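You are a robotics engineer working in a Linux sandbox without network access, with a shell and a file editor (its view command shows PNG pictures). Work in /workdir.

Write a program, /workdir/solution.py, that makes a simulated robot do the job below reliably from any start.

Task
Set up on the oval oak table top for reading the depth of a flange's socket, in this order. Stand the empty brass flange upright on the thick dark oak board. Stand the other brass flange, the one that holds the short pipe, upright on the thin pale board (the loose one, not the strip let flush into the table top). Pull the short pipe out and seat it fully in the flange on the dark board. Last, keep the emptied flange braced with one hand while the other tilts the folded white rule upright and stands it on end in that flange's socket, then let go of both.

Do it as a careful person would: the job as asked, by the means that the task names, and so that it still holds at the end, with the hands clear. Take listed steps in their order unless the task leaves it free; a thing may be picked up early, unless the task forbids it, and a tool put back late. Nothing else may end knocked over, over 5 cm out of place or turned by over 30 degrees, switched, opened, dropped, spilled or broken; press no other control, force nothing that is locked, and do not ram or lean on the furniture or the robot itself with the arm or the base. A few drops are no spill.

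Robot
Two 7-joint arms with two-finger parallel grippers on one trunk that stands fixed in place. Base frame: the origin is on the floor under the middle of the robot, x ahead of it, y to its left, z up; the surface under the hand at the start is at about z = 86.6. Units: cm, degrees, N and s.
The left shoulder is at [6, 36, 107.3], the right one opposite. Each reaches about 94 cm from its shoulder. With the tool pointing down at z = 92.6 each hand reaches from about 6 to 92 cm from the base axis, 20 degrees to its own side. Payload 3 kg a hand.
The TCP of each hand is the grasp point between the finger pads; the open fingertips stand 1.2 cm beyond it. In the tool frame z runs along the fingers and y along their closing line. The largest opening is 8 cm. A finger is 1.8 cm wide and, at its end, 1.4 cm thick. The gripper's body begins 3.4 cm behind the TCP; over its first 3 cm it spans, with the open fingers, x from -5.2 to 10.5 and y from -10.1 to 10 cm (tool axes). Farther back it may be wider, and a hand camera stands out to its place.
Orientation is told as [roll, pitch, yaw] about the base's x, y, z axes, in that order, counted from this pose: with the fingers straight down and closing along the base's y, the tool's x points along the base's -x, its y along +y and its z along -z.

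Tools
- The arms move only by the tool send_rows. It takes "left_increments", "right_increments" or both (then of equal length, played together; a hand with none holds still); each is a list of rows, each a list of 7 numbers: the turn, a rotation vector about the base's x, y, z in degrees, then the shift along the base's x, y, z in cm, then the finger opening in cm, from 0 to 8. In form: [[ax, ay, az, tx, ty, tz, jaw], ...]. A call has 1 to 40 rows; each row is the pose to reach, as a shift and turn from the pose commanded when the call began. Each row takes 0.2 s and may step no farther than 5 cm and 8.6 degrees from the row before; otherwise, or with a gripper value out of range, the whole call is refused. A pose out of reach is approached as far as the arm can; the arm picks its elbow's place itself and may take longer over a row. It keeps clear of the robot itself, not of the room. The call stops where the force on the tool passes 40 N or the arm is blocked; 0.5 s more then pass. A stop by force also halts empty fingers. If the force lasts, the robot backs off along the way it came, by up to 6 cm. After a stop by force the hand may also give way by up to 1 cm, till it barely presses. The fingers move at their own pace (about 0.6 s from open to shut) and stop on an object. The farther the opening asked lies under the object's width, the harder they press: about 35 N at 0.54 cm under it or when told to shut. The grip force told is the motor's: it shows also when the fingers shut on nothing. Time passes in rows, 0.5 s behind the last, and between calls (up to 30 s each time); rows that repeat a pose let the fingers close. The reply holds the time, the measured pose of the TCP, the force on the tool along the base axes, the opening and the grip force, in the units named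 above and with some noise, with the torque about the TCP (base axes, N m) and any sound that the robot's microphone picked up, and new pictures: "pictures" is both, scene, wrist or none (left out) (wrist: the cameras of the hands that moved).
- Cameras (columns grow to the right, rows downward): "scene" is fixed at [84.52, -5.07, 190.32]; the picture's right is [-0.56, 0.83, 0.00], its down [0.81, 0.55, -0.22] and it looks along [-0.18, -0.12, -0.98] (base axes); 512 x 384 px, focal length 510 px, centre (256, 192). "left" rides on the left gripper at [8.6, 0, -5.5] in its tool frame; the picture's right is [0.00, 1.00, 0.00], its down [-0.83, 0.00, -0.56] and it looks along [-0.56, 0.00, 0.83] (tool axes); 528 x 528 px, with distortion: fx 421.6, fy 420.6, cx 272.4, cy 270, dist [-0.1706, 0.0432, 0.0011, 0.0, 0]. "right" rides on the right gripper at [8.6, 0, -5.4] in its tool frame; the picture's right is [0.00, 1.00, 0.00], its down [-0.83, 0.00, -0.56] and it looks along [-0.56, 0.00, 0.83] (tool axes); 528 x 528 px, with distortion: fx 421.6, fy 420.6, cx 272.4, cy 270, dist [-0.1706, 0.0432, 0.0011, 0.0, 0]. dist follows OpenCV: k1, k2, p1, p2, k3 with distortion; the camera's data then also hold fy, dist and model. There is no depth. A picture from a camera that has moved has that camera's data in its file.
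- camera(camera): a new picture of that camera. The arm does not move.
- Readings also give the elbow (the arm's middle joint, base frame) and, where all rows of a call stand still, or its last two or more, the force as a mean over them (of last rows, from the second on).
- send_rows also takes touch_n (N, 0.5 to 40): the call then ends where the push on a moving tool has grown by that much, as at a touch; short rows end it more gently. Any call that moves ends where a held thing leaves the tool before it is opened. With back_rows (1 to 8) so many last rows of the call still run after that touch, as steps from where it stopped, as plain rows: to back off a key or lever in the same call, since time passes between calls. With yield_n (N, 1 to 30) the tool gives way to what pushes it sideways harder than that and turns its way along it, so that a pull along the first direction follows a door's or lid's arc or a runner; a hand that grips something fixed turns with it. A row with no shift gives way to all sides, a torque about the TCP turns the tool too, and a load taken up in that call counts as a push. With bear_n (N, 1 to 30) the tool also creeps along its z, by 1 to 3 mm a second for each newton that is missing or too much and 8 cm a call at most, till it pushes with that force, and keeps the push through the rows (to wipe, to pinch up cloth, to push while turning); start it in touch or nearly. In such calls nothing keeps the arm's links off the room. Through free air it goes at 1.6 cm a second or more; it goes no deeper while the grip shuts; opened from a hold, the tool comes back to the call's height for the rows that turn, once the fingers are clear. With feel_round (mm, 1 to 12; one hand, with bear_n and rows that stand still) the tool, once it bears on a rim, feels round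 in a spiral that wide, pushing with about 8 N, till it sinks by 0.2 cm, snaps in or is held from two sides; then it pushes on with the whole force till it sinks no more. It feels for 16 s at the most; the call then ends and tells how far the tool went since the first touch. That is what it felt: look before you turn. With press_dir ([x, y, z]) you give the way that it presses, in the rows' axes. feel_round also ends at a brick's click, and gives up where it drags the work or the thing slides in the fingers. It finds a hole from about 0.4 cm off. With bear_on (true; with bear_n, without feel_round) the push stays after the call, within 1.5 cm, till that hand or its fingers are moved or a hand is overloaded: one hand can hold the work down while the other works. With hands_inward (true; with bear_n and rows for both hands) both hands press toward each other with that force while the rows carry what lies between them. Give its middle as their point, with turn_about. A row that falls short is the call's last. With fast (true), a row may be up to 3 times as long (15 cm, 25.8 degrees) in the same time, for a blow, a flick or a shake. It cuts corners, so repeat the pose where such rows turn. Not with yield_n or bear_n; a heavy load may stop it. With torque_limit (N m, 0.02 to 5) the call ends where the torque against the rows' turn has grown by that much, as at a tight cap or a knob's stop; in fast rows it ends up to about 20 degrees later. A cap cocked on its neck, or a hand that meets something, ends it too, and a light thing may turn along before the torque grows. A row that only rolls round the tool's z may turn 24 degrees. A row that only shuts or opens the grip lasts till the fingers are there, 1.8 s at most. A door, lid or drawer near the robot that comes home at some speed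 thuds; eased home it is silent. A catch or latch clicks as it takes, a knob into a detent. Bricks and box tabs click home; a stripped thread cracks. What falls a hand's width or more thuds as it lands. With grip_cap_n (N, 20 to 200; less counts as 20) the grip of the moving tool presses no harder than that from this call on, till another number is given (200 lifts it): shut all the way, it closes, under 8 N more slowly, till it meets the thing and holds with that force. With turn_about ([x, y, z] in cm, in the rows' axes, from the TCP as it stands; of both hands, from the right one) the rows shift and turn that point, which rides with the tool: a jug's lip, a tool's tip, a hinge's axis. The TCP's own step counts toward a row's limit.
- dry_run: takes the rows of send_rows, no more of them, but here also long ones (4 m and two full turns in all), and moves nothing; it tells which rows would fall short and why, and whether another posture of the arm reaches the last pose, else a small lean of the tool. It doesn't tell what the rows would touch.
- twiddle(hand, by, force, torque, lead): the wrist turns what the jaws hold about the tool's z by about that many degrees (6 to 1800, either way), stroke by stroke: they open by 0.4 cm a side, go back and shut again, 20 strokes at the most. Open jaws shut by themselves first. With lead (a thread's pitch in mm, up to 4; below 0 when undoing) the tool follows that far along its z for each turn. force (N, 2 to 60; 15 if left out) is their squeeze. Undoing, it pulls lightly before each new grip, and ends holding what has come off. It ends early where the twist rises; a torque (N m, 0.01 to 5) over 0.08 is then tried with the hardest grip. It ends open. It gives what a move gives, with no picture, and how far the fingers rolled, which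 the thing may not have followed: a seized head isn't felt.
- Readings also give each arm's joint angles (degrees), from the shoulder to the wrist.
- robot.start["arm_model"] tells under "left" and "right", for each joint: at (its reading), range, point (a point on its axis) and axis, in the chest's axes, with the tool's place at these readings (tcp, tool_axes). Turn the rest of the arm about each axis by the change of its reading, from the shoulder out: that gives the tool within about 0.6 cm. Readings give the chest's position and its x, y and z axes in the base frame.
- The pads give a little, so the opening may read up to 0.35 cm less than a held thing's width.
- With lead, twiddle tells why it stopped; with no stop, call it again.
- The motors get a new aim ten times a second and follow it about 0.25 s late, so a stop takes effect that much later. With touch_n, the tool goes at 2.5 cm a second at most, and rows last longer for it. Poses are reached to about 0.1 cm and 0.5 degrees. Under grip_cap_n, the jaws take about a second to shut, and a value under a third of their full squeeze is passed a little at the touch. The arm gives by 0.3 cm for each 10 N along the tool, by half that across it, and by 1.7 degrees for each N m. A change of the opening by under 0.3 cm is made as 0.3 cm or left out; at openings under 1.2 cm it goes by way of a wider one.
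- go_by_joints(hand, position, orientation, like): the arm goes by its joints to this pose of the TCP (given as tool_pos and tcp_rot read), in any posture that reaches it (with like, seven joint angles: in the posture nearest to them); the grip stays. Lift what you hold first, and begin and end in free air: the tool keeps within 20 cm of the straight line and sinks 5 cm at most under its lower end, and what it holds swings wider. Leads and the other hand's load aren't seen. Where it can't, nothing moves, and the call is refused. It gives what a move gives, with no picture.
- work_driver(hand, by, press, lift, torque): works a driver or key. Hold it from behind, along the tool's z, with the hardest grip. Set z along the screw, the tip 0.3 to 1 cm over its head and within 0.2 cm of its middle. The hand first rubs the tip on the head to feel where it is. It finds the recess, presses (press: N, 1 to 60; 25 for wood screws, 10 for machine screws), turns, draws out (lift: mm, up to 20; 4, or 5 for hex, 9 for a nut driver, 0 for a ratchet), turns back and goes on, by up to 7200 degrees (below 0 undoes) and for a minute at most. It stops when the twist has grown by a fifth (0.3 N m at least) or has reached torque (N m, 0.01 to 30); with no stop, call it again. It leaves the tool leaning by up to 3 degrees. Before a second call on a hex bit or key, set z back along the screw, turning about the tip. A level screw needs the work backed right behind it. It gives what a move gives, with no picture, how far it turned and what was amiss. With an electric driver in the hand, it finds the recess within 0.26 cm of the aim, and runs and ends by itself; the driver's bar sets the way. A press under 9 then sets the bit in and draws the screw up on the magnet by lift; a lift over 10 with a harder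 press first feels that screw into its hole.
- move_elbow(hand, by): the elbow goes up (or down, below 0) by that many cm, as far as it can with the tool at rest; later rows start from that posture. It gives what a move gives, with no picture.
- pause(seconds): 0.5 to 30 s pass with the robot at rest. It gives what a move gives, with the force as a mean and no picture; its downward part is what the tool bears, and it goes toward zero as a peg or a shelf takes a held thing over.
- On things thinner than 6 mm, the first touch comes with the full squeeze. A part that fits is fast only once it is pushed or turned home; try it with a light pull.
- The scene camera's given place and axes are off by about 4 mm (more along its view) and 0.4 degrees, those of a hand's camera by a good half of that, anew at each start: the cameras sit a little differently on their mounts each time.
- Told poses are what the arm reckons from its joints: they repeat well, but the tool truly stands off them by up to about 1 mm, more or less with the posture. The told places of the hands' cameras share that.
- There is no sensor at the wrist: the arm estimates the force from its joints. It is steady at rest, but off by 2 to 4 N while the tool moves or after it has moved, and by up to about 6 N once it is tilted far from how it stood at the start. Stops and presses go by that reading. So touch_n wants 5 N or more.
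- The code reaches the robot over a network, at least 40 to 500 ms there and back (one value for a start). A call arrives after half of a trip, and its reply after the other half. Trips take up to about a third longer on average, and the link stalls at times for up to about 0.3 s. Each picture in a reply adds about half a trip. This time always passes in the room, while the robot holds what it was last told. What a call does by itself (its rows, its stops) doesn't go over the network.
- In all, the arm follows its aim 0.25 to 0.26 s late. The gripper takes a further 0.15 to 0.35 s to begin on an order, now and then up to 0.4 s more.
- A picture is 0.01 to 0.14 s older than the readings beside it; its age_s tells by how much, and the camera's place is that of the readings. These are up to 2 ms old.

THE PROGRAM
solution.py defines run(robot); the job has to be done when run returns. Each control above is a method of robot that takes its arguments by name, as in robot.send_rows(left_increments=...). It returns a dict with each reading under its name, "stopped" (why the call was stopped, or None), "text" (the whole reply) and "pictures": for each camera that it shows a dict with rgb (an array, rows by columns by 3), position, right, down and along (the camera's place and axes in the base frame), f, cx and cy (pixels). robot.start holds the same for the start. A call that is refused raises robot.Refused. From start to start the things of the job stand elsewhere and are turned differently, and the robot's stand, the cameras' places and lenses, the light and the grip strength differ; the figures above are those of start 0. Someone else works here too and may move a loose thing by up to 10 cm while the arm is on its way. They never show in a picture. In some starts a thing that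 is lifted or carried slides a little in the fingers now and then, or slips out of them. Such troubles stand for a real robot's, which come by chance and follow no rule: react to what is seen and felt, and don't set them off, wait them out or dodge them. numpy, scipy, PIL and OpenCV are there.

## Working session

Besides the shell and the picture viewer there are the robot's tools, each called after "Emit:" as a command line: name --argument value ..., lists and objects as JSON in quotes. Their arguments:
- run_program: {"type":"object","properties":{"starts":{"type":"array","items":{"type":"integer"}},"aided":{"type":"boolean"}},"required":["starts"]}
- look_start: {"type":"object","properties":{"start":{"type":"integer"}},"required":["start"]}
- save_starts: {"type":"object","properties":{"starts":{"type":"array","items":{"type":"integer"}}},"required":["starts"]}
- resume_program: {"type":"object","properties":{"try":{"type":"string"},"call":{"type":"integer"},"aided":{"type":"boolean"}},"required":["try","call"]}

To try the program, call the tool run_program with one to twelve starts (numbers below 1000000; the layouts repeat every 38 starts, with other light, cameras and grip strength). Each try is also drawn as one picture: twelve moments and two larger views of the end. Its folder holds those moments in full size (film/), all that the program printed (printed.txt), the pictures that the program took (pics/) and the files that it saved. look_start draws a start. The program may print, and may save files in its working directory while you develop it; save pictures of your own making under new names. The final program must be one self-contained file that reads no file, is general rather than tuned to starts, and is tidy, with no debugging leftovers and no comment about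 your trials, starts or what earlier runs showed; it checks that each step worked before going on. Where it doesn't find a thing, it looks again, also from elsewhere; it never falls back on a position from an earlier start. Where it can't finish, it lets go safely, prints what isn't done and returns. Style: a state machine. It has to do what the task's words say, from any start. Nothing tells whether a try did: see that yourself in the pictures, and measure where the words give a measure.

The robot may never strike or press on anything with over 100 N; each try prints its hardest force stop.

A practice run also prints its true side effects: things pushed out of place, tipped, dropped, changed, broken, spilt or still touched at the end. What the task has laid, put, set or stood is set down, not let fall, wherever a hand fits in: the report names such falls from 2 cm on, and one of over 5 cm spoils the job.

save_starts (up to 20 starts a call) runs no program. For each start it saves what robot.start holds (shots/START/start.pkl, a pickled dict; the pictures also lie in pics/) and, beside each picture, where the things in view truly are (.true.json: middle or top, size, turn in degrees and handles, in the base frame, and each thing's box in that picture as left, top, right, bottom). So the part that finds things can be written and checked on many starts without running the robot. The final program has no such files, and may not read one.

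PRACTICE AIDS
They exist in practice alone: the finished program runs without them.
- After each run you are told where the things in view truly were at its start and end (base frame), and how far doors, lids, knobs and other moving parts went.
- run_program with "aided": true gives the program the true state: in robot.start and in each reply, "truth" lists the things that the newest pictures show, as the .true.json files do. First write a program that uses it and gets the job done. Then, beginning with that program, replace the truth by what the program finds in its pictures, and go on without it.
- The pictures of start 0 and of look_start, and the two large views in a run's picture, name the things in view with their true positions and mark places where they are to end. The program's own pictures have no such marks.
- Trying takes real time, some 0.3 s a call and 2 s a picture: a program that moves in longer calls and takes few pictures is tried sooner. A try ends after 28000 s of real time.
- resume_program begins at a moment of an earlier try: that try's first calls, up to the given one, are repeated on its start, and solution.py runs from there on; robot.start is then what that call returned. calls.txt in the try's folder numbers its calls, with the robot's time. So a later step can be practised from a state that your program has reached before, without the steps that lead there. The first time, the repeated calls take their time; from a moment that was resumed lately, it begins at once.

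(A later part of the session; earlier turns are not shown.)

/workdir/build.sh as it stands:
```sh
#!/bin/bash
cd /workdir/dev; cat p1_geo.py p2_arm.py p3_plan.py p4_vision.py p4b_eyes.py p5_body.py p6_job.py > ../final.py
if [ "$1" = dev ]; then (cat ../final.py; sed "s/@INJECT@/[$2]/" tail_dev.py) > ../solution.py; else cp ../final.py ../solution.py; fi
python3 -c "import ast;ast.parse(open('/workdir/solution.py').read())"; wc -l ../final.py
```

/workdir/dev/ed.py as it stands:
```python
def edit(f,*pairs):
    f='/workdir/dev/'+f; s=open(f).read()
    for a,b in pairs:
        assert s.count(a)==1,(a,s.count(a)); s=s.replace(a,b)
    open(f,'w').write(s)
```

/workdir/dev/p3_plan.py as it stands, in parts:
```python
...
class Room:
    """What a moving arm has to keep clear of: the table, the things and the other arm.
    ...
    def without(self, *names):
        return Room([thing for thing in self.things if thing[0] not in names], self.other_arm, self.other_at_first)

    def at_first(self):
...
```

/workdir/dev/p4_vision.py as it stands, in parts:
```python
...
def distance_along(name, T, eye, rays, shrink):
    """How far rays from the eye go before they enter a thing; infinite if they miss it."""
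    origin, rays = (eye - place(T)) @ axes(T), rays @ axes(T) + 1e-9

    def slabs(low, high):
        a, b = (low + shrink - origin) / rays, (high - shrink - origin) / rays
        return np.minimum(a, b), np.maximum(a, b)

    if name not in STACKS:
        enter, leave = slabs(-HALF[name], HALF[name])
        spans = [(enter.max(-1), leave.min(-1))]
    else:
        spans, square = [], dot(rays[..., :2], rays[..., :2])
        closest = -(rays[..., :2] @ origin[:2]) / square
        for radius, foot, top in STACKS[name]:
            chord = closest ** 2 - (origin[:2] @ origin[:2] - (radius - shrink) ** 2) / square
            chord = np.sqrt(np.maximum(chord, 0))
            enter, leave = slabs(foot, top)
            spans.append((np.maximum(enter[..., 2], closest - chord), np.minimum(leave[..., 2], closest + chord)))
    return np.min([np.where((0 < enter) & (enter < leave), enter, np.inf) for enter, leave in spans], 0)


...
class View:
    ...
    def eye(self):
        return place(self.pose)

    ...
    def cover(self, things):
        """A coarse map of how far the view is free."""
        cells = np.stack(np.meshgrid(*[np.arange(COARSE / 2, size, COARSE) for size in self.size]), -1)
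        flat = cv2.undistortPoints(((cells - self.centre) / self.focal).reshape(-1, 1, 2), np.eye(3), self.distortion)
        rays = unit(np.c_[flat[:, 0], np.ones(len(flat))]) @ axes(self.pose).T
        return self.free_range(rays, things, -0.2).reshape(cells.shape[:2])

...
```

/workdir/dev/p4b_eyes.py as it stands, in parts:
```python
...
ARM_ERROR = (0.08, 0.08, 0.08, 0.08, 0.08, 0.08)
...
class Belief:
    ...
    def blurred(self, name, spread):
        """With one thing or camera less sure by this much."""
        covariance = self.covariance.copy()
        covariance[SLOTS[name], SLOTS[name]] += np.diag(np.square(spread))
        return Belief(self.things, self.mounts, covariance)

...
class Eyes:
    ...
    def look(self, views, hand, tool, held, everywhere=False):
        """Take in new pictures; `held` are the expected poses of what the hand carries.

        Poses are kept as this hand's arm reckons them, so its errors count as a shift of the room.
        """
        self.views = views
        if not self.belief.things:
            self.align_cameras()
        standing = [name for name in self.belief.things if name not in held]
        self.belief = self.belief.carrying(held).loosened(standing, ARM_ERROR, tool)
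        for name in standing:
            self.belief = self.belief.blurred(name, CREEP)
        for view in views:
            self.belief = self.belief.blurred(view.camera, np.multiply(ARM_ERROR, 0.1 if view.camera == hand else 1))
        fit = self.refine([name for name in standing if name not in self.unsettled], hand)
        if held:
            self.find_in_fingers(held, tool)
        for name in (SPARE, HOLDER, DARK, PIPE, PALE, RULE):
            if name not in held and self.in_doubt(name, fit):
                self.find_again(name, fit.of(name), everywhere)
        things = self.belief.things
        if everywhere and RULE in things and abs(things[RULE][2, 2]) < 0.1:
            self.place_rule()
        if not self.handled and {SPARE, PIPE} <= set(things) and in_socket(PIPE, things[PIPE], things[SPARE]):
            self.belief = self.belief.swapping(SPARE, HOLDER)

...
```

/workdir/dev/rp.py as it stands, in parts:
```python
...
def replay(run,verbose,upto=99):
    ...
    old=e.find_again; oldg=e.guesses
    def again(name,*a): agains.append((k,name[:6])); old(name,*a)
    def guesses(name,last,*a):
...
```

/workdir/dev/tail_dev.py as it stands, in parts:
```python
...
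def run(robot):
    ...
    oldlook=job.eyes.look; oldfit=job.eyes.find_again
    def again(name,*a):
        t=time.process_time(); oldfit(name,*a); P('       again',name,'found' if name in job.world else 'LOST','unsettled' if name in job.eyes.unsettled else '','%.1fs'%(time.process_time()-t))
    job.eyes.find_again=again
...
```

Emit:
run_program --starts '[205,210,216,223,233,247,300,301,302,303,304,305]' --aided true

```text
start 205: the program crashed; ended at 7 s after 5 calls; force stops 0; side effects: none; picture: runs/022_start205/film.png
truly, at the start (base frame, cm): spare flange middle [76.4, -15.6, 93.6], turned -135.0 degrees; dark oak sample middle [85.4, -34.6, 92.3], turned -138.0 degrees; pipe flange middle [87.5, 0.0, 93.6], turned -105.0 degrees; thin test board middle [64.3, -4.9, 91.0], turned -45.0 degrees; short pipe middle [87.5, 0.0, 97.1], turned -125.0 degrees; spare flange socket top [76.4, -15.6, 91.2], turned -147.0 degrees; folding rule middle [66.3, -19.2, 92.1], turned 134.0 degrees; flange socket top [87.5, 0.0, 91.3], turned -135.0 degrees; wireless charger middle [75.3, 12.0, 88.5], turned -143.0 degrees; foam mounting pad middle [75.2, 12.0, 87.2], turned -143.0 degrees
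truly, at the end (base frame, cm): spare flange middle [76.4, -15.6, 93.6], turned -135.0 degrees; dark oak sample middle [85.4, -34.6, 92.3], turned -138.0 degrees; pipe flange middle [87.5, 0.0, 93.6], turned -105.0 degrees; thin test board middle [64.3, -4.9, 91.0], turned -45.0 degrees; short pipe middle [87.5, 0.0, 97.1], turned -125.0 degrees; spare flange socket top [76.4, -15.6, 91.2], turned -147.0 degrees; folding rule middle [66.3, -19.2, 92.1], turned 134.0 degrees; flange socket top [87.5, 0.0, 91.3], turned -135.0 degrees; wireless charger middle [75.3, 12.0, 88.5], turned -143.0 degrees; foam mounting pad middle [75.2, 12.0, 87.2], turned -143.0 degrees; paint brush middle [59.0, 47.0, 86.8], turned 45.0 degrees
Traceback (most recent call last):
  File "solution.py", line 1952, in run
    job.run()
    ~~~~~~~^^
  File "solution.py", line 1490, in run
    state = getattr(self, state)()
  File "solution.py", line 1905, in wrap
    try: return old()
                ~~~^^
  File "solution.py", line 1723, in survey
    self.look(*SIDES, everywhere=True)
    ~~~~~~~~~^^^^^^^^^^^^^^^^^^^^^^^^^
  File "solution.py", line 1508, in look
    self.eyes.look(views, hand, tool, self.load_poses(), everywhere)
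    ~~~~~~~~~~~~~~^^^^^^^^^^^^^^^^^^^^^^^^^^^^^^^^^^^^^^^^^^^^^^^^^^
  File "solution.py", line 1943, in look
    oldlook(views,hand,tool,held,everywhere); rec['after']=dict(job.world); rec['mounts']=dict(e.belief.mounts); log.append(rec); pickle.dump(rec,open('look%02d.pkl'%(len(log)-1),'wb'))
    ~~~~~~~^^^^^^^^^^^^^^^^^^^^^^^^^^^^^^^^^
  File "solution.py", line 1212, in look
    self.align_cameras()
    ~~~~~~~~~~~~~~~~~~^^
  File "solution.py", line 1235, in align_cameras
    self.find_again(name, Fit(self.belief), everywhere=True)
    ~~~~~~~~~~~~~~~^^^^^^^^^^^^^^^^^^^^^^^^^^^^^^^^^^^^^^^^^
TypeError: run.<locals>.again() got an unexpected keyword argument 'everywhere'

start 210: the program crashed; ended at 7 s after 5 calls; force stops 0; side effects: none; picture: runs/022_start210/film.png
truly, at the start (base frame, cm): spare flange middle [72.8, -19.1, 93.6], turned -135.0 degrees; dark oak sample middle [89.8, -32.1, 92.3], turned -57.0 degrees; pipe flange middle [84.0, -3.5, 93.6], turned -105.0 degrees; thin test board middle [60.8, -8.5, 91.0], turned -45.0 degrees; short pipe middle [84.0, -3.5, 97.1], turned -125.0 degrees; spare flange socket top [72.8, -19.1, 91.2], turned -147.0 degrees; folding rule middle [58.8, -28.1, 92.1], turned -71.0 degrees; flange socket top [84.0, -3.5, 91.3], turned -135.0 degrees; wireless charger middle [71.7, 8.4, 88.5], turned -143.0 degrees; foam mounting pad middle [71.6, 8.5, 87.2], turned -143.0 degrees
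truly, at the end (base frame, cm): spare flange middle [72.8, -19.1, 93.6], turned -135.0 degrees; dark oak sample middle [89.8, -32.1, 92.3], turned -57.0 degrees; pipe flange middle [84.0, -3.5, 93.6], turned -105.0 degrees; thin test board middle [60.8, -8.5, 91.0], turned -45.0 degrees; short pipe middle [84.0, -3.5, 97.1], turned -125.0 degrees; spare flange socket top [72.8, -19.1, 91.2], turned -147.0 degrees; folding rule middle [58.8, -28.1, 92.1], turned -71.0 degrees; flange socket top [84.0, -3.5, 91.3], turned -135.0 degrees; wireless charger middle [71.7, 8.4, 88.5], turned -143.0 degrees; foam mounting pad middle [71.6, 8.5, 87.2], turned -143.0 degrees
Traceback (most recent call last):
  File "solution.py", line 1952, in run
    job.run()
    ~~~~~~~^^
  File "solution.py", line 1490, in run
    state = getattr(self, state)()
  File "solution.py", line 1905, in wrap
    try: return old()
                ~~~^^
  File "solution.py", line 1723, in survey
    self.look(*SIDES, everywhere=True)
    ~~~~~~~~~^^^^^^^^^^^^^^^^^^^^^^^^^
  File "solution.py", line 1508, in look
    self.eyes.look(views, hand, tool, self.load_poses(), everywhere)
    ~~~~~~~~~~~~~~^^^^^^^^^^^^^^^^^^^^^^^^^^^^^^^^^^^^^^^^^^^^^^^^^^
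  File "solution.py", line 1943, in look
    oldlook(views,hand,tool,held,everywhere); rec['after']=dict(job.world); rec['mounts']=dict(e.belief.mounts); log.append(rec); pickle.dump(rec,open('look%02d.pkl'%(len(log)-1),'wb'))
    ~~~~~~~^^^^^^^^^^^^^^^^^^^^^^^^^^^^^^^^^
  File "solution.py", line 1212, in look
    self.align_cameras()
    ~~~~~~~~~~~~~~~~~~^^
  File "solution.py", line 1235, in align_cameras
    self.find_again(name, Fit(self.belief), everywhere=True)
    ~~~~~~~~~~~~~~~^^^^^^^^^^^^^^^^^^^^^^^^^^^^^^^^^^^^^^^^^
TypeError: run.<locals>.again() got an unexpected keyword argument 'everywhere'

start 216: the program crashed; ended at 8 s after 5 calls; force stops 0; side effects: none; picture: runs/022_start216/film.png
truly, at the start (base frame, cm): spare flange middle [64.4, -31.7, 93.6], turned -123.0 degrees; dark oak sample middle [84.0, -35.3, 92.3], turned -43.0 degrees; pipe flange middle [84.0, -3.5, 93.6], turned -105.0 degrees; thin test board middle [60.8, -8.5, 91.0], turned -45.0 degrees; short pipe middle [84.0, -3.5, 97.1], turned -125.0 degrees; spare flange socket top [64.4, -31.7, 91.2], turned -135.0 degrees; folding rule middle [60.3, -22.1, 92.1], turned -135.0 degrees; flange socket top [84.0, -3.5, 91.3], turned -135.0 degrees; wireless charger middle [71.7, 8.4, 88.5], turned -143.0 degrees; foam mounting pad middle [71.6, 8.5, 87.2], turned -143.0 degrees; plywood cover plate middle [86.3, 6.4, 90.1], turned -143.0 degrees; paint brush middle [55.5, 43.5, 86.8], turned 45.0 degrees
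truly, at the end (base frame, cm): spare flange middle [64.4, -31.7, 93.6], turned -123.0 degrees; dark oak sample middle [84.0, -35.3, 92.3], turned -43.0 degrees; pipe flange middle [84.0, -3.5, 93.6], turned -105.0 degrees; thin test board middle [60.8, -8.5, 91.0], turned -45.0 degrees; short pipe middle [84.0, -3.5, 97.1], turned -125.0 degrees; spare flange socket top [64.4, -31.7, 91.2], turned -135.0 degrees; folding rule middle [60.3, -22.1, 92.1], turned -135.0 degrees; flange socket top [84.0, -3.5, 91.3], turned -135.0 degrees; paint brush middle [55.5, 43.5, 86.8], turned 45.0 degrees; wireless charger middle [71.7, 8.4, 88.5], turned -143.0 degrees; foam mounting pad middle [71.6, 8.5, 87.2], turned -143.0 degrees
Traceback (most recent call last):
  File "solution.py", line 1952, in run
    job.run()
    ~~~~~~~^^
  File "solution.py", line 1490, in run
    state = getattr(self, state)()
  File "solution.py", line 1905, in wrap
    try: return old()
                ~~~^^
  File "solution.py", line 1723, in survey
    self.look(*SIDES, everywhere=True)
    ~~~~~~~~~^^^^^^^^^^^^^^^^^^^^^^^^^
  File "solution.py", line 1508, in look
    self.eyes.look(views, hand, tool, self.load_poses(), everywhere)
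    ~~~~~~~~~~~~~~^^^^^^^^^^^^^^^^^^^^^^^^^^^^^^^^^^^^^^^^^^^^^^^^^^
  File "solution.py", line 1943, in look
    oldlook(views,hand,tool,held,everywhere); rec['after']=dict(job.world); rec['mounts']=dict(e.belief.mounts); log.append(rec); pickle.dump(rec,open('look%02d.pkl'%(len(log)-1),'wb'))
    ~~~~~~~^^^^^^^^^^^^^^^^^^^^^^^^^^^^^^^^^
  File "solution.py", line 1212, in look
    self.align_cameras()
    ~~~~~~~~~~~~~~~~~~^^
  File "solution.py", line 1235, in align_cameras
    self.find_again(name, Fit(self.belief), everywhere=True)
    ~~~~~~~~~~~~~~~^^^^^^^^^^^^^^^^^^^^^^^^^^^^^^^^^^^^^^^^^
TypeError: run.<locals>.again() got an unexpected keyword argument 'everywhere'

start 223: the program crashed; ended at 8 s after 5 calls; force stops 0; side effects: none; picture: runs/022_start223/film.png
truly, at the start (base frame, cm): spare flange middle [72.8, -19.1, 93.6], turned -135.0 degrees; dark oak sample middle [75.1, -41.9, 92.3], turned -58.0 degrees; pipe flange middle [84.0, -3.5, 93.6], turned -105.0 degrees; thin test board middle [60.8, -8.5, 91.0], turned -45.0 degrees; short pipe middle [84.0, -3.5, 97.1], turned -125.0 degrees; spare flange socket top [72.8, -19.1, 91.2], turned -147.0 degrees; folding rule middle [74.0, -8.6, 92.1], turned -46.0 degrees; flange socket top [84.0, -3.5, 91.3], turned -135.0 degrees
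truly, at the end (base frame, cm): spare flange middle [72.8, -19.1, 93.6], turned -135.0 degrees; dark oak sample middle [75.1, -41.9, 92.3], turned -58.0 degrees; pipe flange middle [84.0, -3.5, 93.6], turned -105.0 degrees; thin test board middle [60.8, -8.5, 91.0], turned -45.0 degrees; short pipe middle [84.0, -3.5, 97.1], turned -125.0 degrees; spare flange socket top [72.8, -19.1, 91.2], turned -147.0 degrees; folding rule middle [74.0, -8.6, 92.1], turned -46.0 degrees; flange socket top [84.0, -3.5, 91.3], turned -135.0 degrees; wireless charger middle [71.7, 8.4, 88.5], turned -143.0 degrees; foam mounting pad middle [71.6, 8.5, 87.2], turned -143.0 degrees
Traceback (most recent call last):
  File "solution.py", line 1952, in run
    job.run()
    ~~~~~~~^^
  File "solution.py", line 1490, in run
    state = getattr(self, state)()
  File "solution.py", line 1905, in wrap
    try: return old()
                ~~~^^
  File "solution.py", line 1723, in survey
    self.look(*SIDES, everywhere=True)
    ~~~~~~~~~^^^^^^^^^^^^^^^^^^^^^^^^^
  File "solution.py", line 1508, in look
    self.eyes.look(views, hand, tool, self.load_poses(), everywhere)
    ~~~~~~~~~~~~~~^^^^^^^^^^^^^^^^^^^^^^^^^^^^^^^^^^^^^^^^^^^^^^^^^^
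  File "solution.py", line 1943, in look
    oldlook(views,hand,tool,held,everywhere); rec['after']=dict(job.world); rec['mounts']=dict(e.belief.mounts); log.append(rec); pickle.dump(rec,open('look%02d.pkl'%(len(log)-1),'wb'))
    ~~~~~~~^^^^^^^^^^^^^^^^^^^^^^^^^^^^^^^^^
  File "solution.py", line 1212, in look
    self.align_cameras()
    ~~~~~~~~~~~~~~~~~~^^
  File "solution.py", line 1235, in align_cameras
    self.find_again(name, Fit(self.belief), everywhere=True)
    ~~~~~~~~~~~~~~~^^^^^^^^^^^^^^^^^^^^^^^^^^^^^^^^^^^^^^^^^
TypeError: run.<locals>.again() got an unexpected keyword argument 'everywhere'

start 233: the program crashed; ended at 8 s after 6 calls; force stops 0; side effects: none; picture: runs/022_start233/film.png
truly, at the start (base frame, cm): spare flange middle [76.4, -15.6, 93.6], turned -135.0 degrees; dark oak sample middle [85.6, -33.4, 92.3], turned 50.0 degrees; pipe flange middle [87.5, 0.0, 93.6], turned -105.0 degrees; thin test board middle [64.3, -4.9, 91.0], turned -45.0 degrees; short pipe middle [87.5, 0.0, 97.1], turned -125.0 degrees; spare flange socket top [76.4, -15.6, 91.2], turned -147.0 degrees; folding rule middle [60.0, -15.1, 92.1], turned -28.0 degrees; flange socket top [87.5, 0.0, 91.3], turned -135.0 degrees; wireless charger middle [75.3, 12.0, 88.5], turned -143.0 degrees; foam mounting pad middle [75.2, 12.0, 87.2], turned -143.0 degrees; paint brush middle [59.0, 47.0, 86.8], turned 45.0 degrees; plywood cover plate middle [89.9, 9.9, 90.1], turned -143.0 degrees
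truly, at the end (base frame, cm): spare flange middle [76.4, -15.6, 93.6], turned -135.0 degrees; dark oak sample middle [85.6, -33.4, 92.3], turned 50.0 degrees; pipe flange middle [87.5, 0.0, 93.6], turned -105.0 degrees; thin test board middle [64.3, -4.9, 91.0], turned -45.0 degrees; short pipe middle [87.5, 0.0, 97.1], turned -125.0 degrees; spare flange socket top [76.4, -15.6, 91.2], turned -147.0 degrees; folding rule middle [60.0, -15.1, 92.1], turned -28.0 degrees; flange socket top [87.5, 0.0, 91.3], turned -135.0 degrees; wireless charger middle [75.3, 12.0, 88.5], turned -143.0 degrees; foam mounting pad middle [75.2, 12.0, 87.2], turned -143.0 degrees; paint brush middle [59.0, 47.0, 86.8], turned 45.0 degrees
Traceback (most recent call last):
  File "solution.py", line 1952, in run
    job.run()
    ~~~~~~~^^
  File "solution.py", line 1490, in run
    state = getattr(self, state)()
  File "solution.py", line 1905, in wrap
    try: return old()
                ~~~^^
  File "solution.py", line 1723, in survey
    self.look(*SIDES, everywhere=True)
    ~~~~~~~~~^^^^^^^^^^^^^^^^^^^^^^^^^
  File "solution.py", line 1508, in look
    self.eyes.look(views, hand, tool, self.load_poses(), everywhere)
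    ~~~~~~~~~~~~~~^^^^^^^^^^^^^^^^^^^^^^^^^^^^^^^^^^^^^^^^^^^^^^^^^^
  File "solution.py", line 1943, in look
    oldlook(views,hand,tool,held,everywhere); rec['after']=dict(job.world); rec['mounts']=dict(e.belief.mounts); log.append(rec); pickle.dump(rec,open('look%02d.pkl'%(len(log)-1),'wb'))
    ~~~~~~~^^^^^^^^^^^^^^^^^^^^^^^^^^^^^^^^^
  File "solution.py", line 1212, in look
    self.align_cameras()
    ~~~~~~~~~~~~~~~~~~^^
  File "solution.py", line 1235, in align_cameras
    self.find_again(name, Fit(self.belief), everywhere=True)
    ~~~~~~~~~~~~~~~^^^^^^^^^^^^^^^^^^^^^^^^^^^^^^^^^^^^^^^^^
TypeError: run.<locals>.again() got an unexpected keyword argument 'everywhere'

start 247: the program crashed; ended at 8 s after 4 calls; force stops 0; side effects: none; picture: runs/022_start247/film.png
truly, at the start (base frame, cm): spare flange middle [72.8, -19.1, 93.6], turned -135.0 degrees; dark oak sample middle [83.4, -34.7, 92.3], turned -35.0 degrees; pipe flange middle [84.0, -3.5, 93.6], turned -105.0 degrees; thin test board middle [60.8, -8.5, 91.0], turned -45.0 degrees; short pipe middle [84.0, -3.5, 97.1], turned -125.0 degrees; spare flange socket top [72.8, -19.1, 91.2], turned -147.0 degrees; folding rule middle [59.3, -24.7, 92.1], turned -47.0 degrees; flange socket top [84.0, -3.5, 91.3], turned -135.0 degrees; wireless charger middle [71.7, 8.4, 88.5], turned -143.0 degrees; foam mounting pad middle [71.6, 8.5, 87.2], turned -143.0 degrees; plywood cover plate middle [86.3, 6.4, 90.1], turned -143.0 degrees; paint brush middle [55.5, 43.5, 86.8], turned 45.0 degrees
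truly, at the end (base frame, cm): spare flange middle [72.8, -19.1, 93.6], turned -135.0 degrees; dark oak sample middle [83.4, -34.7, 92.3], turned -35.0 degrees; pipe flange middle [84.0, -3.5, 93.6], turned -105.0 degrees; thin test board middle [60.8, -8.5, 91.0], turned -45.0 degrees; short pipe middle [84.0, -3.5, 97.1], turned -125.0 degrees; spare flange socket top [72.8, -19.1, 91.2], turned -147.0 degrees; folding rule middle [59.3, -24.7, 92.1], turned -47.0 degrees; flange socket top [84.0, -3.5, 91.3], turned -135.0 degrees; paint brush middle [55.5, 43.5, 86.8], turned 45.0 degrees; wireless charger middle [71.7, 8.4, 88.5], turned -143.0 degrees; foam mounting pad middle [71.6, 8.5, 87.2], turned -143.0 degrees
Traceback (most recent call last):
  File "solution.py", line 1952, in run
    job.run()
    ~~~~~~~^^
  File "solution.py", line 1490, in run
    state = getattr(self, state)()
  File "solution.py", line 1905, in wrap
    try: return old()
                ~~~^^
  File "solution.py", line 1723, in survey
    self.look(*SIDES, everywhere=True)
    ~~~~~~~~~^^^^^^^^^^^^^^^^^^^^^^^^^
  File "solution.py", line 1508, in look
    self.eyes.look(views, hand, tool, self.load_poses(), everywhere)
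    ~~~~~~~~~~~~~~^^^^^^^^^^^^^^^^^^^^^^^^^^^^^^^^^^^^^^^^^^^^^^^^^^
  File "solution.py", line 1943, in look
    oldlook(views,hand,tool,held,everywhere); rec['after']=dict(job.world); rec['mounts']=dict(e.belief.mounts); log.append(rec); pickle.dump(rec,open('look%02d.pkl'%(len(log)-1),'wb'))
    ~~~~~~~^^^^^^^^^^^^^^^^^^^^^^^^^^^^^^^^^
  File "solution.py", line 1212, in look
    self.align_cameras()
    ~~~~~~~~~~~~~~~~~~^^
  File "solution.py", line 1235, in align_cameras
    self.find_again(name, Fit(self.belief), everywhere=True)
    ~~~~~~~~~~~~~~~^^^^^^^^^^^^^^^^^^^^^^^^^^^^^^^^^^^^^^^^^
TypeError: run.<locals>.again() got an unexpected keyword argument 'everywhere'

start 300: the program crashed; ended at 9 s after 5 calls; force stops 0; side effects: none; picture: runs/022_start300/film.png
truly, at the start (base frame, cm): spare flange middle [72.8, -19.1, 93.6], turned -135.0 degrees; dark oak sample middle [76.0, -40.1, 92.3], turned 148.0 degrees; pipe flange middle [84.0, -3.5, 93.6], turned -105.0 degrees; thin test board middle [60.8, -8.5, 91.0], turned -45.0 degrees; short pipe middle [84.0, -3.5, 97.1], turned -125.0 degrees; spare flange socket top [72.8, -19.1, 91.2], turned -147.0 degrees; folding rule middle [57.7, -21.8, 92.1], turned -52.0 degrees; flange socket top [84.0, -3.5, 91.3], turned -135.0 degrees; wireless charger middle [71.7, 8.4, 88.5], turned -143.0 degrees; foam mounting pad middle [71.6, 8.5, 87.2], turned -143.0 degrees
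truly, at the end (base frame, cm): spare flange middle [72.8, -19.1, 93.6], turned -135.0 degrees; dark oak sample middle [76.0, -40.1, 92.3], turned 148.0 degrees; pipe flange middle [84.0, -3.5, 93.6], turned -105.0 degrees; thin test board middle [60.8, -8.5, 91.0], turned -45.0 degrees; short pipe middle [84.0, -3.5, 97.1], turned -125.0 degrees; spare flange socket top [72.8, -19.1, 91.2], turned -147.0 degrees; folding rule middle [57.7, -21.8, 92.1], turned -52.0 degrees; flange socket top [84.0, -3.5, 91.3], turned -135.0 degrees; paint brush middle [55.5, 43.5, 86.8], turned 45.0 degrees; wireless charger middle [71.7, 8.4, 88.5], turned -143.0 degrees; foam mounting pad middle [71.6, 8.5, 87.2], turned -143.0 degrees
Traceback (most recent call last):
  File "solution.py", line 1952, in run
    job.run()
    ~~~~~~~^^
  File "solution.py", line 1490, in run
    state = getattr(self, state)()
  File "solution.py", line 1905, in wrap
    try: return old()
                ~~~^^
  File "solution.py", line 1723, in survey
    self.look(*SIDES, everywhere=True)
    ~~~~~~~~~^^^^^^^^^^^^^^^^^^^^^^^^^
  File "solution.py", line 1508, in look
    self.eyes.look(views, hand, tool, self.load_poses(), everywhere)
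    ~~~~~~~~~~~~~~^^^^^^^^^^^^^^^^^^^^^^^^^^^^^^^^^^^^^^^^^^^^^^^^^^
  File "solution.py", line 1943, in look
    oldlook(views,hand,tool,held,everywhere); rec['after']=dict(job.world); rec['mounts']=dict(e.belief.mounts); log.append(rec); pickle.dump(rec,open('look%02d.pkl'%(len(log)-1),'wb'))
    ~~~~~~~^^^^^^^^^^^^^^^^^^^^^^^^^^^^^^^^^
  File "solution.py", line 1212, in look
    self.align_cameras()
    ~~~~~~~~~~~~~~~~~~^^
  File "solution.py", line 1235, in align_cameras
    self.find_again(name, Fit(self.belief), everywhere=True)
    ~~~~~~~~~~~~~~~^^^^^^^^^^^^^^^^^^^^^^^^^^^^^^^^^^^^^^^^^
TypeError: run.<locals>.again() got an unexpected keyword argument 'everywhere'

start 301: the program crashed; ended at 7 s after 4 calls; force stops 0; side effects: none; picture: runs/022_start301/film.png
truly, at the start (base frame, cm): spare flange middle [66.3, -29.7, 93.6], turned -153.0 degrees; dark oak sample middle [81.1, -38.7, 92.3], turned -48.0 degrees; pipe flange middle [84.0, -3.5, 93.6], turned -105.0 degrees; thin test board middle [60.8, -8.5, 91.0], turned -45.0 degrees; short pipe middle [84.0, -3.5, 97.1], turned -125.0 degrees; spare flange socket top [66.3, -29.7, 91.2], turned -165.0 degrees; folding rule middle [60.3, -22.1, 92.1], turned -135.0 degrees; flange socket top [84.0, -3.5, 91.3], turned -135.0 degrees; wireless charger middle [71.7, 8.4, 88.5], turned -143.0 degrees; foam mounting pad middle [71.6, 8.5, 87.2], turned -143.0 degrees; plywood cover plate middle [86.3, 6.4, 90.1], turned -143.0 degrees
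truly, at the end (base frame, cm): spare flange middle [66.3, -29.7, 93.6], turned -153.0 degrees; dark oak sample middle [81.1, -38.7, 92.3], turned -48.0 degrees; pipe flange middle [84.0, -3.5, 93.6], turned -105.0 degrees; thin test board middle [60.8, -8.5, 91.0], turned -45.0 degrees; short pipe middle [84.0, -3.5, 97.1], turned -125.0 degrees; spare flange socket top [66.3, -29.7, 91.2], turned -165.0 degrees; folding rule middle [60.3, -22.1, 92.1], turned -135.0 degrees; flange socket top [84.0, -3.5, 91.3], turned -135.0 degrees; paint brush middle [55.5, 43.5, 86.8], turned 45.0 degrees; wireless charger middle [71.7, 8.4, 88.5], turned -143.0 degrees; foam mounting pad middle [71.6, 8.5, 87.2], turned -143.0 degrees
Traceback (most recent call last):
  File "solution.py", line 1952, in run
    job.run()
    ~~~~~~~^^
  File "solution.py", line 1490, in run
    state = getattr(self, state)()
  File "solution.py", line 1905, in wrap
    try: return old()
                ~~~^^
  File "solution.py", line 1723, in survey
    self.look(*SIDES, everywhere=True)
    ~~~~~~~~~^^^^^^^^^^^^^^^^^^^^^^^^^
  File "solution.py", line 1508, in look
    self.eyes.look(views, hand, tool, self.load_poses(), everywhere)
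    ~~~~~~~~~~~~~~^^^^^^^^^^^^^^^^^^^^^^^^^^^^^^^^^^^^^^^^^^^^^^^^^^
  File "solution.py", line 1943, in look
    oldlook(views,hand,tool,held,everywhere); rec['after']=dict(job.world); rec['mounts']=dict(e.belief.mounts); log.append(rec); pickle.dump(rec,open('look%02d.pkl'%(len(log)-1),'wb'))
    ~~~~~~~^^^^^^^^^^^^^^^^^^^^^^^^^^^^^^^^^
  File "solution.py", line 1212, in look
    self.align_cameras()
    ~~~~~~~~~~~~~~~~~~^^
  File "solution.py", line 1235, in align_cameras
    self.find_again(name, Fit(self.belief), everywhere=True)
    ~~~~~~~~~~~~~~~^^^^^^^^^^^^^^^^^^^^^^^^^^^^^^^^^^^^^^^^^
TypeError: run.<locals>.again() got an unexpected keyword argument 'everywhere'

start 302: the program crashed; ended at 8 s after 5 calls; force stops 0; side effects: none; picture: runs/022_start302/film.png
truly, at the start (base frame, cm): spare flange middle [79.9, -19.1, 93.6], turned -135.0 degrees; dark oak sample middle [84.4, -40.9, 92.3], turned 167.0 degrees; pipe flange middle [91.1, -3.5, 93.6], turned -105.0 degrees; thin test board middle [67.9, -8.5, 91.0], turned -45.0 degrees; short pipe middle [91.1, -3.5, 97.1], turned -125.0 degrees; spare flange socket top [79.9, -19.1, 91.2], turned -147.0 degrees; folding rule middle [67.4, -22.0, 92.1], turned -135.0 degrees; flange socket top [91.1, -3.5, 91.3], turned -135.0 degrees; wireless charger middle [78.8, 8.4, 88.5], turned -143.0 degrees; foam mounting pad middle [78.7, 8.5, 87.2], turned -143.0 degrees
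truly, at the end (base frame, cm): spare flange middle [79.9, -19.1, 93.6], turned -135.0 degrees; dark oak sample middle [84.4, -40.9, 92.3], turned 167.0 degrees; pipe flange middle [91.1, -3.5, 93.6], turned -105.0 degrees; thin test board middle [67.9, -8.5, 91.0], turned -45.0 degrees; short pipe middle [91.1, -3.5, 97.1], turned -125.0 degrees; spare flange socket top [79.9, -19.1, 91.2], turned -147.0 degrees; folding rule middle [67.4, -22.0, 92.1], turned -135.0 degrees; flange socket top [91.1, -3.5, 91.3], turned -135.0 degrees
Traceback (most recent call last):
  File "solution.py", line 1952, in run
    job.run()
    ~~~~~~~^^
  File "solution.py", line 1490, in run
    state = getattr(self, state)()
  File "solution.py", line 1905, in wrap
    try: return old()
                ~~~^^
  File "solution.py", line 1723, in survey
    self.look(*SIDES, everywhere=True)
    ~~~~~~~~~^^^^^^^^^^^^^^^^^^^^^^^^^
  File "solution.py", line 1508, in look
    self.eyes.look(views, hand, tool, self.load_poses(), everywhere)
    ~~~~~~~~~~~~~~^^^^^^^^^^^^^^^^^^^^^^^^^^^^^^^^^^^^^^^^^^^^^^^^^^
  File "solution.py", line 1943, in look
    oldlook(views,hand,tool,held,everywhere); rec['after']=dict(job.world); rec['mounts']=dict(e.belief.mounts); log.append(rec); pickle.dump(rec,open('look%02d.pkl'%(len(log)-1),'wb'))
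    ~~~~~~~^^^^^^^^^^^^^^^^^^^^^^^^^^^^^^^^^
  File "solution.py", line 1212, in look
    self.align_cameras()
    ~~~~~~~~~~~~~~~~~~^^
  File "solution.py", line 1235, in align_cameras
    self.find_again(name, Fit(self.belief), everywhere=True)
    ~~~~~~~~~~~~~~~^^^^^^^^^^^^^^^^^^^^^^^^^^^^^^^^^^^^^^^^^
TypeError: run.<locals>.again() got an unexpected keyword argument 'everywhere'

start 303: the program crashed; ended at 6 s after 4 calls; force stops 0; side effects: none; picture: runs/022_start303/film.png
truly, at the start (base frame, cm): spare flange middle [82.9, -21.9, 93.6], turned 132.0 degrees; dark oak sample middle [75.7, -38.0, 92.3], turned -133.0 degrees; pipe flange middle [87.5, 0.0, 93.6], turned -105.0 degrees; thin test board middle [64.3, -4.9, 91.0], turned -45.0 degrees; short pipe middle [87.5, 0.0, 97.1], turned -125.0 degrees; spare flange socket top [82.9, -21.9, 91.2], turned 120.0 degrees; folding rule middle [63.8, -18.5, 92.1], turned -135.0 degrees; flange socket top [87.5, 0.0, 91.3], turned -135.0 degrees; wireless charger middle [75.3, 12.0, 88.5], turned -143.0 degrees; foam mounting pad middle [75.2, 12.0, 87.2], turned -143.0 degrees; plywood cover plate middle [89.9, 9.9, 90.1], turned -143.0 degrees
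truly, at the end (base frame, cm): spare flange middle [82.9, -21.9, 93.6], turned 132.0 degrees; dark oak sample middle [75.7, -38.0, 92.3], turned -133.0 degrees; pipe flange middle [87.5, 0.0, 93.6], turned -105.0 degrees; thin test board middle [64.3, -4.9, 91.0], turned -45.0 degrees; short pipe middle [87.5, 0.0, 97.1], turned -125.0 degrees; spare flange socket top [82.9, -21.9, 91.2], turned 120.0 degrees; folding rule middle [63.8, -18.5, 92.1], turned -135.0 degrees; flange socket top [87.5, 0.0, 91.3], turned -135.0 degrees; wireless charger middle [75.3, 12.0, 88.5], turned -143.0 degrees; foam mounting pad middle [75.2, 12.0, 87.2], turned -143.0 degrees
Traceback (most recent call last):
  File "solution.py", line 1952, in run
    job.run()
    ~~~~~~~^^
  File "solution.py", line 1490, in run
    state = getattr(self, state)()
  File "solution.py", line 1905, in wrap
    try: return old()
                ~~~^^
  File "solution.py", line 1723, in survey
    self.look(*SIDES, everywhere=True)
    ~~~~~~~~~^^^^^^^^^^^^^^^^^^^^^^^^^
  File "solution.py", line 1508, in look
    self.eyes.look(views, hand, tool, self.load_poses(), everywhere)
    ~~~~~~~~~~~~~~^^^^^^^^^^^^^^^^^^^^^^^^^^^^^^^^^^^^^^^^^^^^^^^^^^
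  File "solution.py", line 1943, in look
    oldlook(views,hand,tool,held,everywhere); rec['after']=dict(job.world); rec['mounts']=dict(e.belief.mounts); log.append(rec); pickle.dump(rec,open('look%02d.pkl'%(len(log)-1),'wb'))
    ~~~~~~~^^^^^^^^^^^^^^^^^^^^^^^^^^^^^^^^^
  File "solution.py", line 1212, in look
    self.align_cameras()
    ~~~~~~~~~~~~~~~~~~^^
  File "solution.py", line 1235, in align_cameras
    self.find_again(name, Fit(self.belief), everywhere=True)
    ~~~~~~~~~~~~~~~^^^^^^^^^^^^^^^^^^^^^^^^^^^^^^^^^^^^^^^^^
TypeError: run.<locals>.again() got an unexpected keyword argument 'everywhere'

start 304: the program crashed; ended at 5 s after 3 calls; force stops 0; side effects: none; picture: runs/022_start304/film.png
truly, at the start (base frame, cm): spare flange middle [72.8, -19.1, 93.6], turned -135.0 degrees; dark oak sample middle [80.7, -34.6, 92.3], turned 142.0 degrees; pipe flange middle [84.0, -3.5, 93.6], turned -105.0 degrees; thin test board middle [60.8, -8.5, 91.0], turned -45.0 degrees; short pipe middle [84.0, -3.5, 97.1], turned -125.0 degrees; spare flange socket top [72.8, -19.1, 91.2], turned -147.0 degrees; folding rule middle [58.7, -28.2, 92.1], turned -32.0 degrees; flange socket top [84.0, -3.5, 91.3], turned -135.0 degrees; wireless charger middle [71.7, 8.4, 88.5], turned -143.0 degrees; foam mounting pad middle [71.6, 8.5, 87.2], turned -143.0 degrees; plywood cover plate middle [86.3, 6.4, 90.1], turned -143.0 degrees; paint brush middle [55.5, 43.5, 86.8], turned 45.0 degrees
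truly, at the end (base frame, cm): spare flange middle [72.8, -19.1, 93.6], turned -135.0 degrees; dark oak sample middle [80.7, -34.6, 92.3], turned 142.0 degrees; pipe flange middle [84.0, -3.5, 93.6], turned -105.0 degrees; thin test board middle [60.8, -8.5, 91.0], turned -45.0 degrees; short pipe middle [84.0, -3.5, 97.1], turned -125.0 degrees; spare flange socket top [72.8, -19.1, 91.2], turned -147.0 degrees; folding rule middle [58.7, -28.2, 92.1], turned -32.0 degrees; flange socket top [84.0, -3.5, 91.3], turned -135.0 degrees; paint brush middle [55.5, 43.5, 86.8], turned 45.0 degrees; wireless charger middle [71.7, 8.4, 88.5], turned -143.0 degrees; foam mounting pad middle [71.6, 8.5, 87.2], turned -143.0 degrees
Traceback (most recent call last):
  File "solution.py", line 1952, in run
    job.run()
    ~~~~~~~^^
  File "solution.py", line 1490, in run
    state = getattr(self, state)()
  File "solution.py", line 1905, in wrap
    try: return old()
                ~~~^^
  File "solution.py", line 1723, in survey
    self.look(*SIDES, everywhere=True)
    ~~~~~~~~~^^^^^^^^^^^^^^^^^^^^^^^^^
  File "solution.py", line 1508, in look
    self.eyes.look(views, hand, tool, self.load_poses(), everywhere)
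    ~~~~~~~~~~~~~~^^^^^^^^^^^^^^^^^^^^^^^^^^^^^^^^^^^^^^^^^^^^^^^^^^
  File "solution.py", line 1943, in look
    oldlook(views,hand,tool,held,everywhere); rec['after']=dict(job.world); rec['mounts']=dict(e.belief.mounts); log.append(rec); pickle.dump(rec,open('look%02d.pkl'%(len(log)-1),'wb'))
    ~~~~~~~^^^^^^^^^^^^^^^^^^^^^^^^^^^^^^^^^
  File "solution.py", line 1212, in look
    self.align_cameras()
    ~~~~~~~~~~~~~~~~~~^^
  File "solution.py", line 1235, in align_cameras
    self.find_again(name, Fit(self.belief), everywhere=True)
    ~~~~~~~~~~~~~~~^^^^^^^^^^^^^^^^^^^^^^^^^^^^^^^^^^^^^^^^^
TypeError: run.<locals>.again() got an unexpected keyword argument 'everywhere'

start 305: the program crashed; ended at 6 s after 4 calls; force stops 0; side effects: none; picture: runs/022_start305/film.png
truly, at the start (base frame, cm): spare flange middle [72.8, -19.1, 93.6], turned -135.0 degrees; dark oak sample middle [80.2, -39.2, 92.3], turned -12.0 degrees; pipe flange middle [84.0, -3.5, 93.6], turned -105.0 degrees; thin test board middle [60.8, -8.5, 91.0], turned -45.0 degrees; short pipe middle [84.0, -3.5, 97.1], turned -125.0 degrees; spare flange socket top [72.8, -19.1, 91.2], turned -147.0 degrees; folding rule middle [62.1, -22.8, 92.1], turned -43.0 degrees; flange socket top [84.0, -3.5, 91.3], turned -135.0 degrees; wireless charger middle [71.7, 8.4, 88.5], turned -143.0 degrees; foam mounting pad middle [71.6, 8.5, 87.2], turned -143.0 degrees
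truly, at the end (base frame, cm): spare flange middle [72.8, -19.1, 93.6], turned -135.0 degrees; dark oak sample middle [80.2, -39.2, 92.3], turned -12.0 degrees; pipe flange middle [84.0, -3.5, 93.6], turned -105.0 degrees; thin test board middle [60.8, -8.5, 91.0], turned -45.0 degrees; short pipe middle [84.0, -3.5, 97.1], turned -125.0 degrees; spare flange socket top [72.8, -19.1, 91.2], turned -147.0 degrees; folding rule middle [62.1, -22.8, 92.1], turned -43.0 degrees; flange socket top [84.0, -3.5, 91.3], turned -135.0 degrees; wireless charger middle [71.7, 8.4, 88.5], turned -143.0 degrees; foam mounting pad middle [71.6, 8.5, 87.2], turned -143.0 degrees
Traceback (most recent call last):
  File "solution.py", line 1952, in run
    job.run()
    ~~~~~~~^^
  File "solution.py", line 1490, in run
    state = getattr(self, state)()
  File "solution.py", line 1905, in wrap
    try: return old()
                ~~~^^
  File "solution.py", line 1723, in survey
    self.look(*SIDES, everywhere=True)
    ~~~~~~~~~^^^^^^^^^^^^^^^^^^^^^^^^^
  File "solution.py", line 1508, in look
    self.eyes.look(views, hand, tool, self.load_poses(), everywhere)
    ~~~~~~~~~~~~~~^^^^^^^^^^^^^^^^^^^^^^^^^^^^^^^^^^^^^^^^^^^^^^^^^^
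  File "solution.py", line 1943, in look
    oldlook(views,hand,tool,held,everywhere); rec['after']=dict(job.world); rec['mounts']=dict(e.belief.mounts); log.append(rec); pickle.dump(rec,open('look%02d.pkl'%(len(log)-1),'wb'))
    ~~~~~~~^^^^^^^^^^^^^^^^^^^^^^^^^^^^^^^^^
  File "solution.py", line 1212, in look
    self.align_cameras()
    ~~~~~~~~~~~~~~~~~~^^
  File "solution.py", line 1235, in align_cameras
    self.find_again(name, Fit(self.belief), everywhere=True)
    ~~~~~~~~~~~~~~~^^^^^^^^^^^^^^^^^^^^^^^^^^^^^^^^^^^^^^^^^
TypeError: run.<locals>.again() got an unexpected keyword argument 'everywhere'
```

```bash
cd /workdir; sed -i 's/def again(name,\*a):/def again(name,*a,**k):/; s/oldfit(name,\*a);/oldfit(name,*a,**k);/' dev/tail_dev.py; sed -i 's/def again(name,\*a): agains.append((k,name\[:6\])); old(name,\*a)/def again(name,*a,**kw): agains.append((k,name[:6])); old(name,*a,**kw)/' dev/rp.py; cat > /tmp/e.py <<'EOF'
exec(open('/workdir/dev/ed.py').read())
edit('p3_plan.py',
('''        return Room([thing for thing in self.things if thing[0] not in names], self.other_arm, self.other_at_first)
''','''        things = [thing for thing in self.things if thing[0] not in names]
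        return Room(things, self.other_arm, self.other_at_first)
'''))
edit('p4_vision.py',
('''            spans.append((np.maximum(enter[..., 2], closest - chord), np.minimum(leave[..., 2], closest + chord)))
''','''            spans.append((np.maximum(enter[..., 2], closest - chord),
                          np.minimum(leave[..., 2], closest + chord)))
'''),
('''        flat = cv2.undistortPoints(((cells - self.centre) / self.focal).reshape(-1, 1, 2), np.eye(3), self.distortion)
''','''        flat = ((cells - self.centre) / self.focal).reshape(-1, 1, 2)
        flat = cv2.undistortPoints(flat, np.eye(3), self.distortion)
'''))
edit('p4b_eyes.py',
('''            self.belief = self.belief.blurred(view.camera, np.multiply(ARM_ERROR, 0.1 if view.camera == hand else 1))
''','''            share = 0.1 if view.camera == hand else 1.0
            self.belief = self.belief.blurred(view.camera, share * np.array(ARM_ERROR))
'''))
EOF
python3 /tmp/e.py; ./build.sh dev; rm -rf runs/022_*
```

```text
1896 ../final.py
```

Emit:
run_program --starts '[205]' --aided true

```text
start 205: the program ran to its end; ended at 277 s after 109 calls; force stops 0; side effects: none; picture: runs/023_start205/film.png
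truly, at the start (base frame, cm): spare flange middle [76.4, -15.6, 93.6], turned -135.0 degrees; dark oak sample middle [85.4, -34.6, 92.3], turned -138.0 degrees; pipe flange middle [87.5, 0.0, 93.6], turned -105.0 degrees; thin test board middle [64.3, -4.9, 91.0], turned -45.0 degrees; short pipe middle [87.5, 0.0, 97.1], turned -125.0 degrees; spare flange socket top [76.4, -15.6, 91.2], turned -147.0 degrees; folding rule middle [66.3, -19.2, 92.1], turned 134.0 degrees; flange socket top [87.5, 0.0, 91.3], turned -135.0 degrees; wireless charger middle [75.3, 12.0, 88.5], turned -143.0 degrees; foam mounting pad middle [75.2, 12.0, 87.2], turned -143.0 degrees
truly, at the end (base frame, cm): spare flange middle [85.6, -34.9, 97.4], turned -135.0 degrees; dark oak sample middle [85.4, -34.6, 92.3], turned -138.0 degrees; pipe flange middle [64.3, -4.9, 94.8], turned -105.0 degrees; thin test board middle [64.3, -4.9, 91.0], turned -45.0 degrees; short pipe middle [85.5, -35.0, 100.9], turned -126.0 degrees; spare flange socket top [85.6, -34.9, 95.0], turned -147.0 degrees; folding rule middle [64.2, -4.7, 104.2], turned -154.0 degrees; flange socket top [64.3, -4.9, 92.5], turned -135.0 degrees; wireless charger middle [75.3, 12.0, 88.5], turned -143.0 degrees; foam mounting pad middle [75.2, 12.0, 87.2], turned -143.0 degrees; paint brush middle [59.0, 47.0, 86.8], turned 45.0 degrees
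All four steps are done.
cpu 64 s, 260 MB, 30 looks
```

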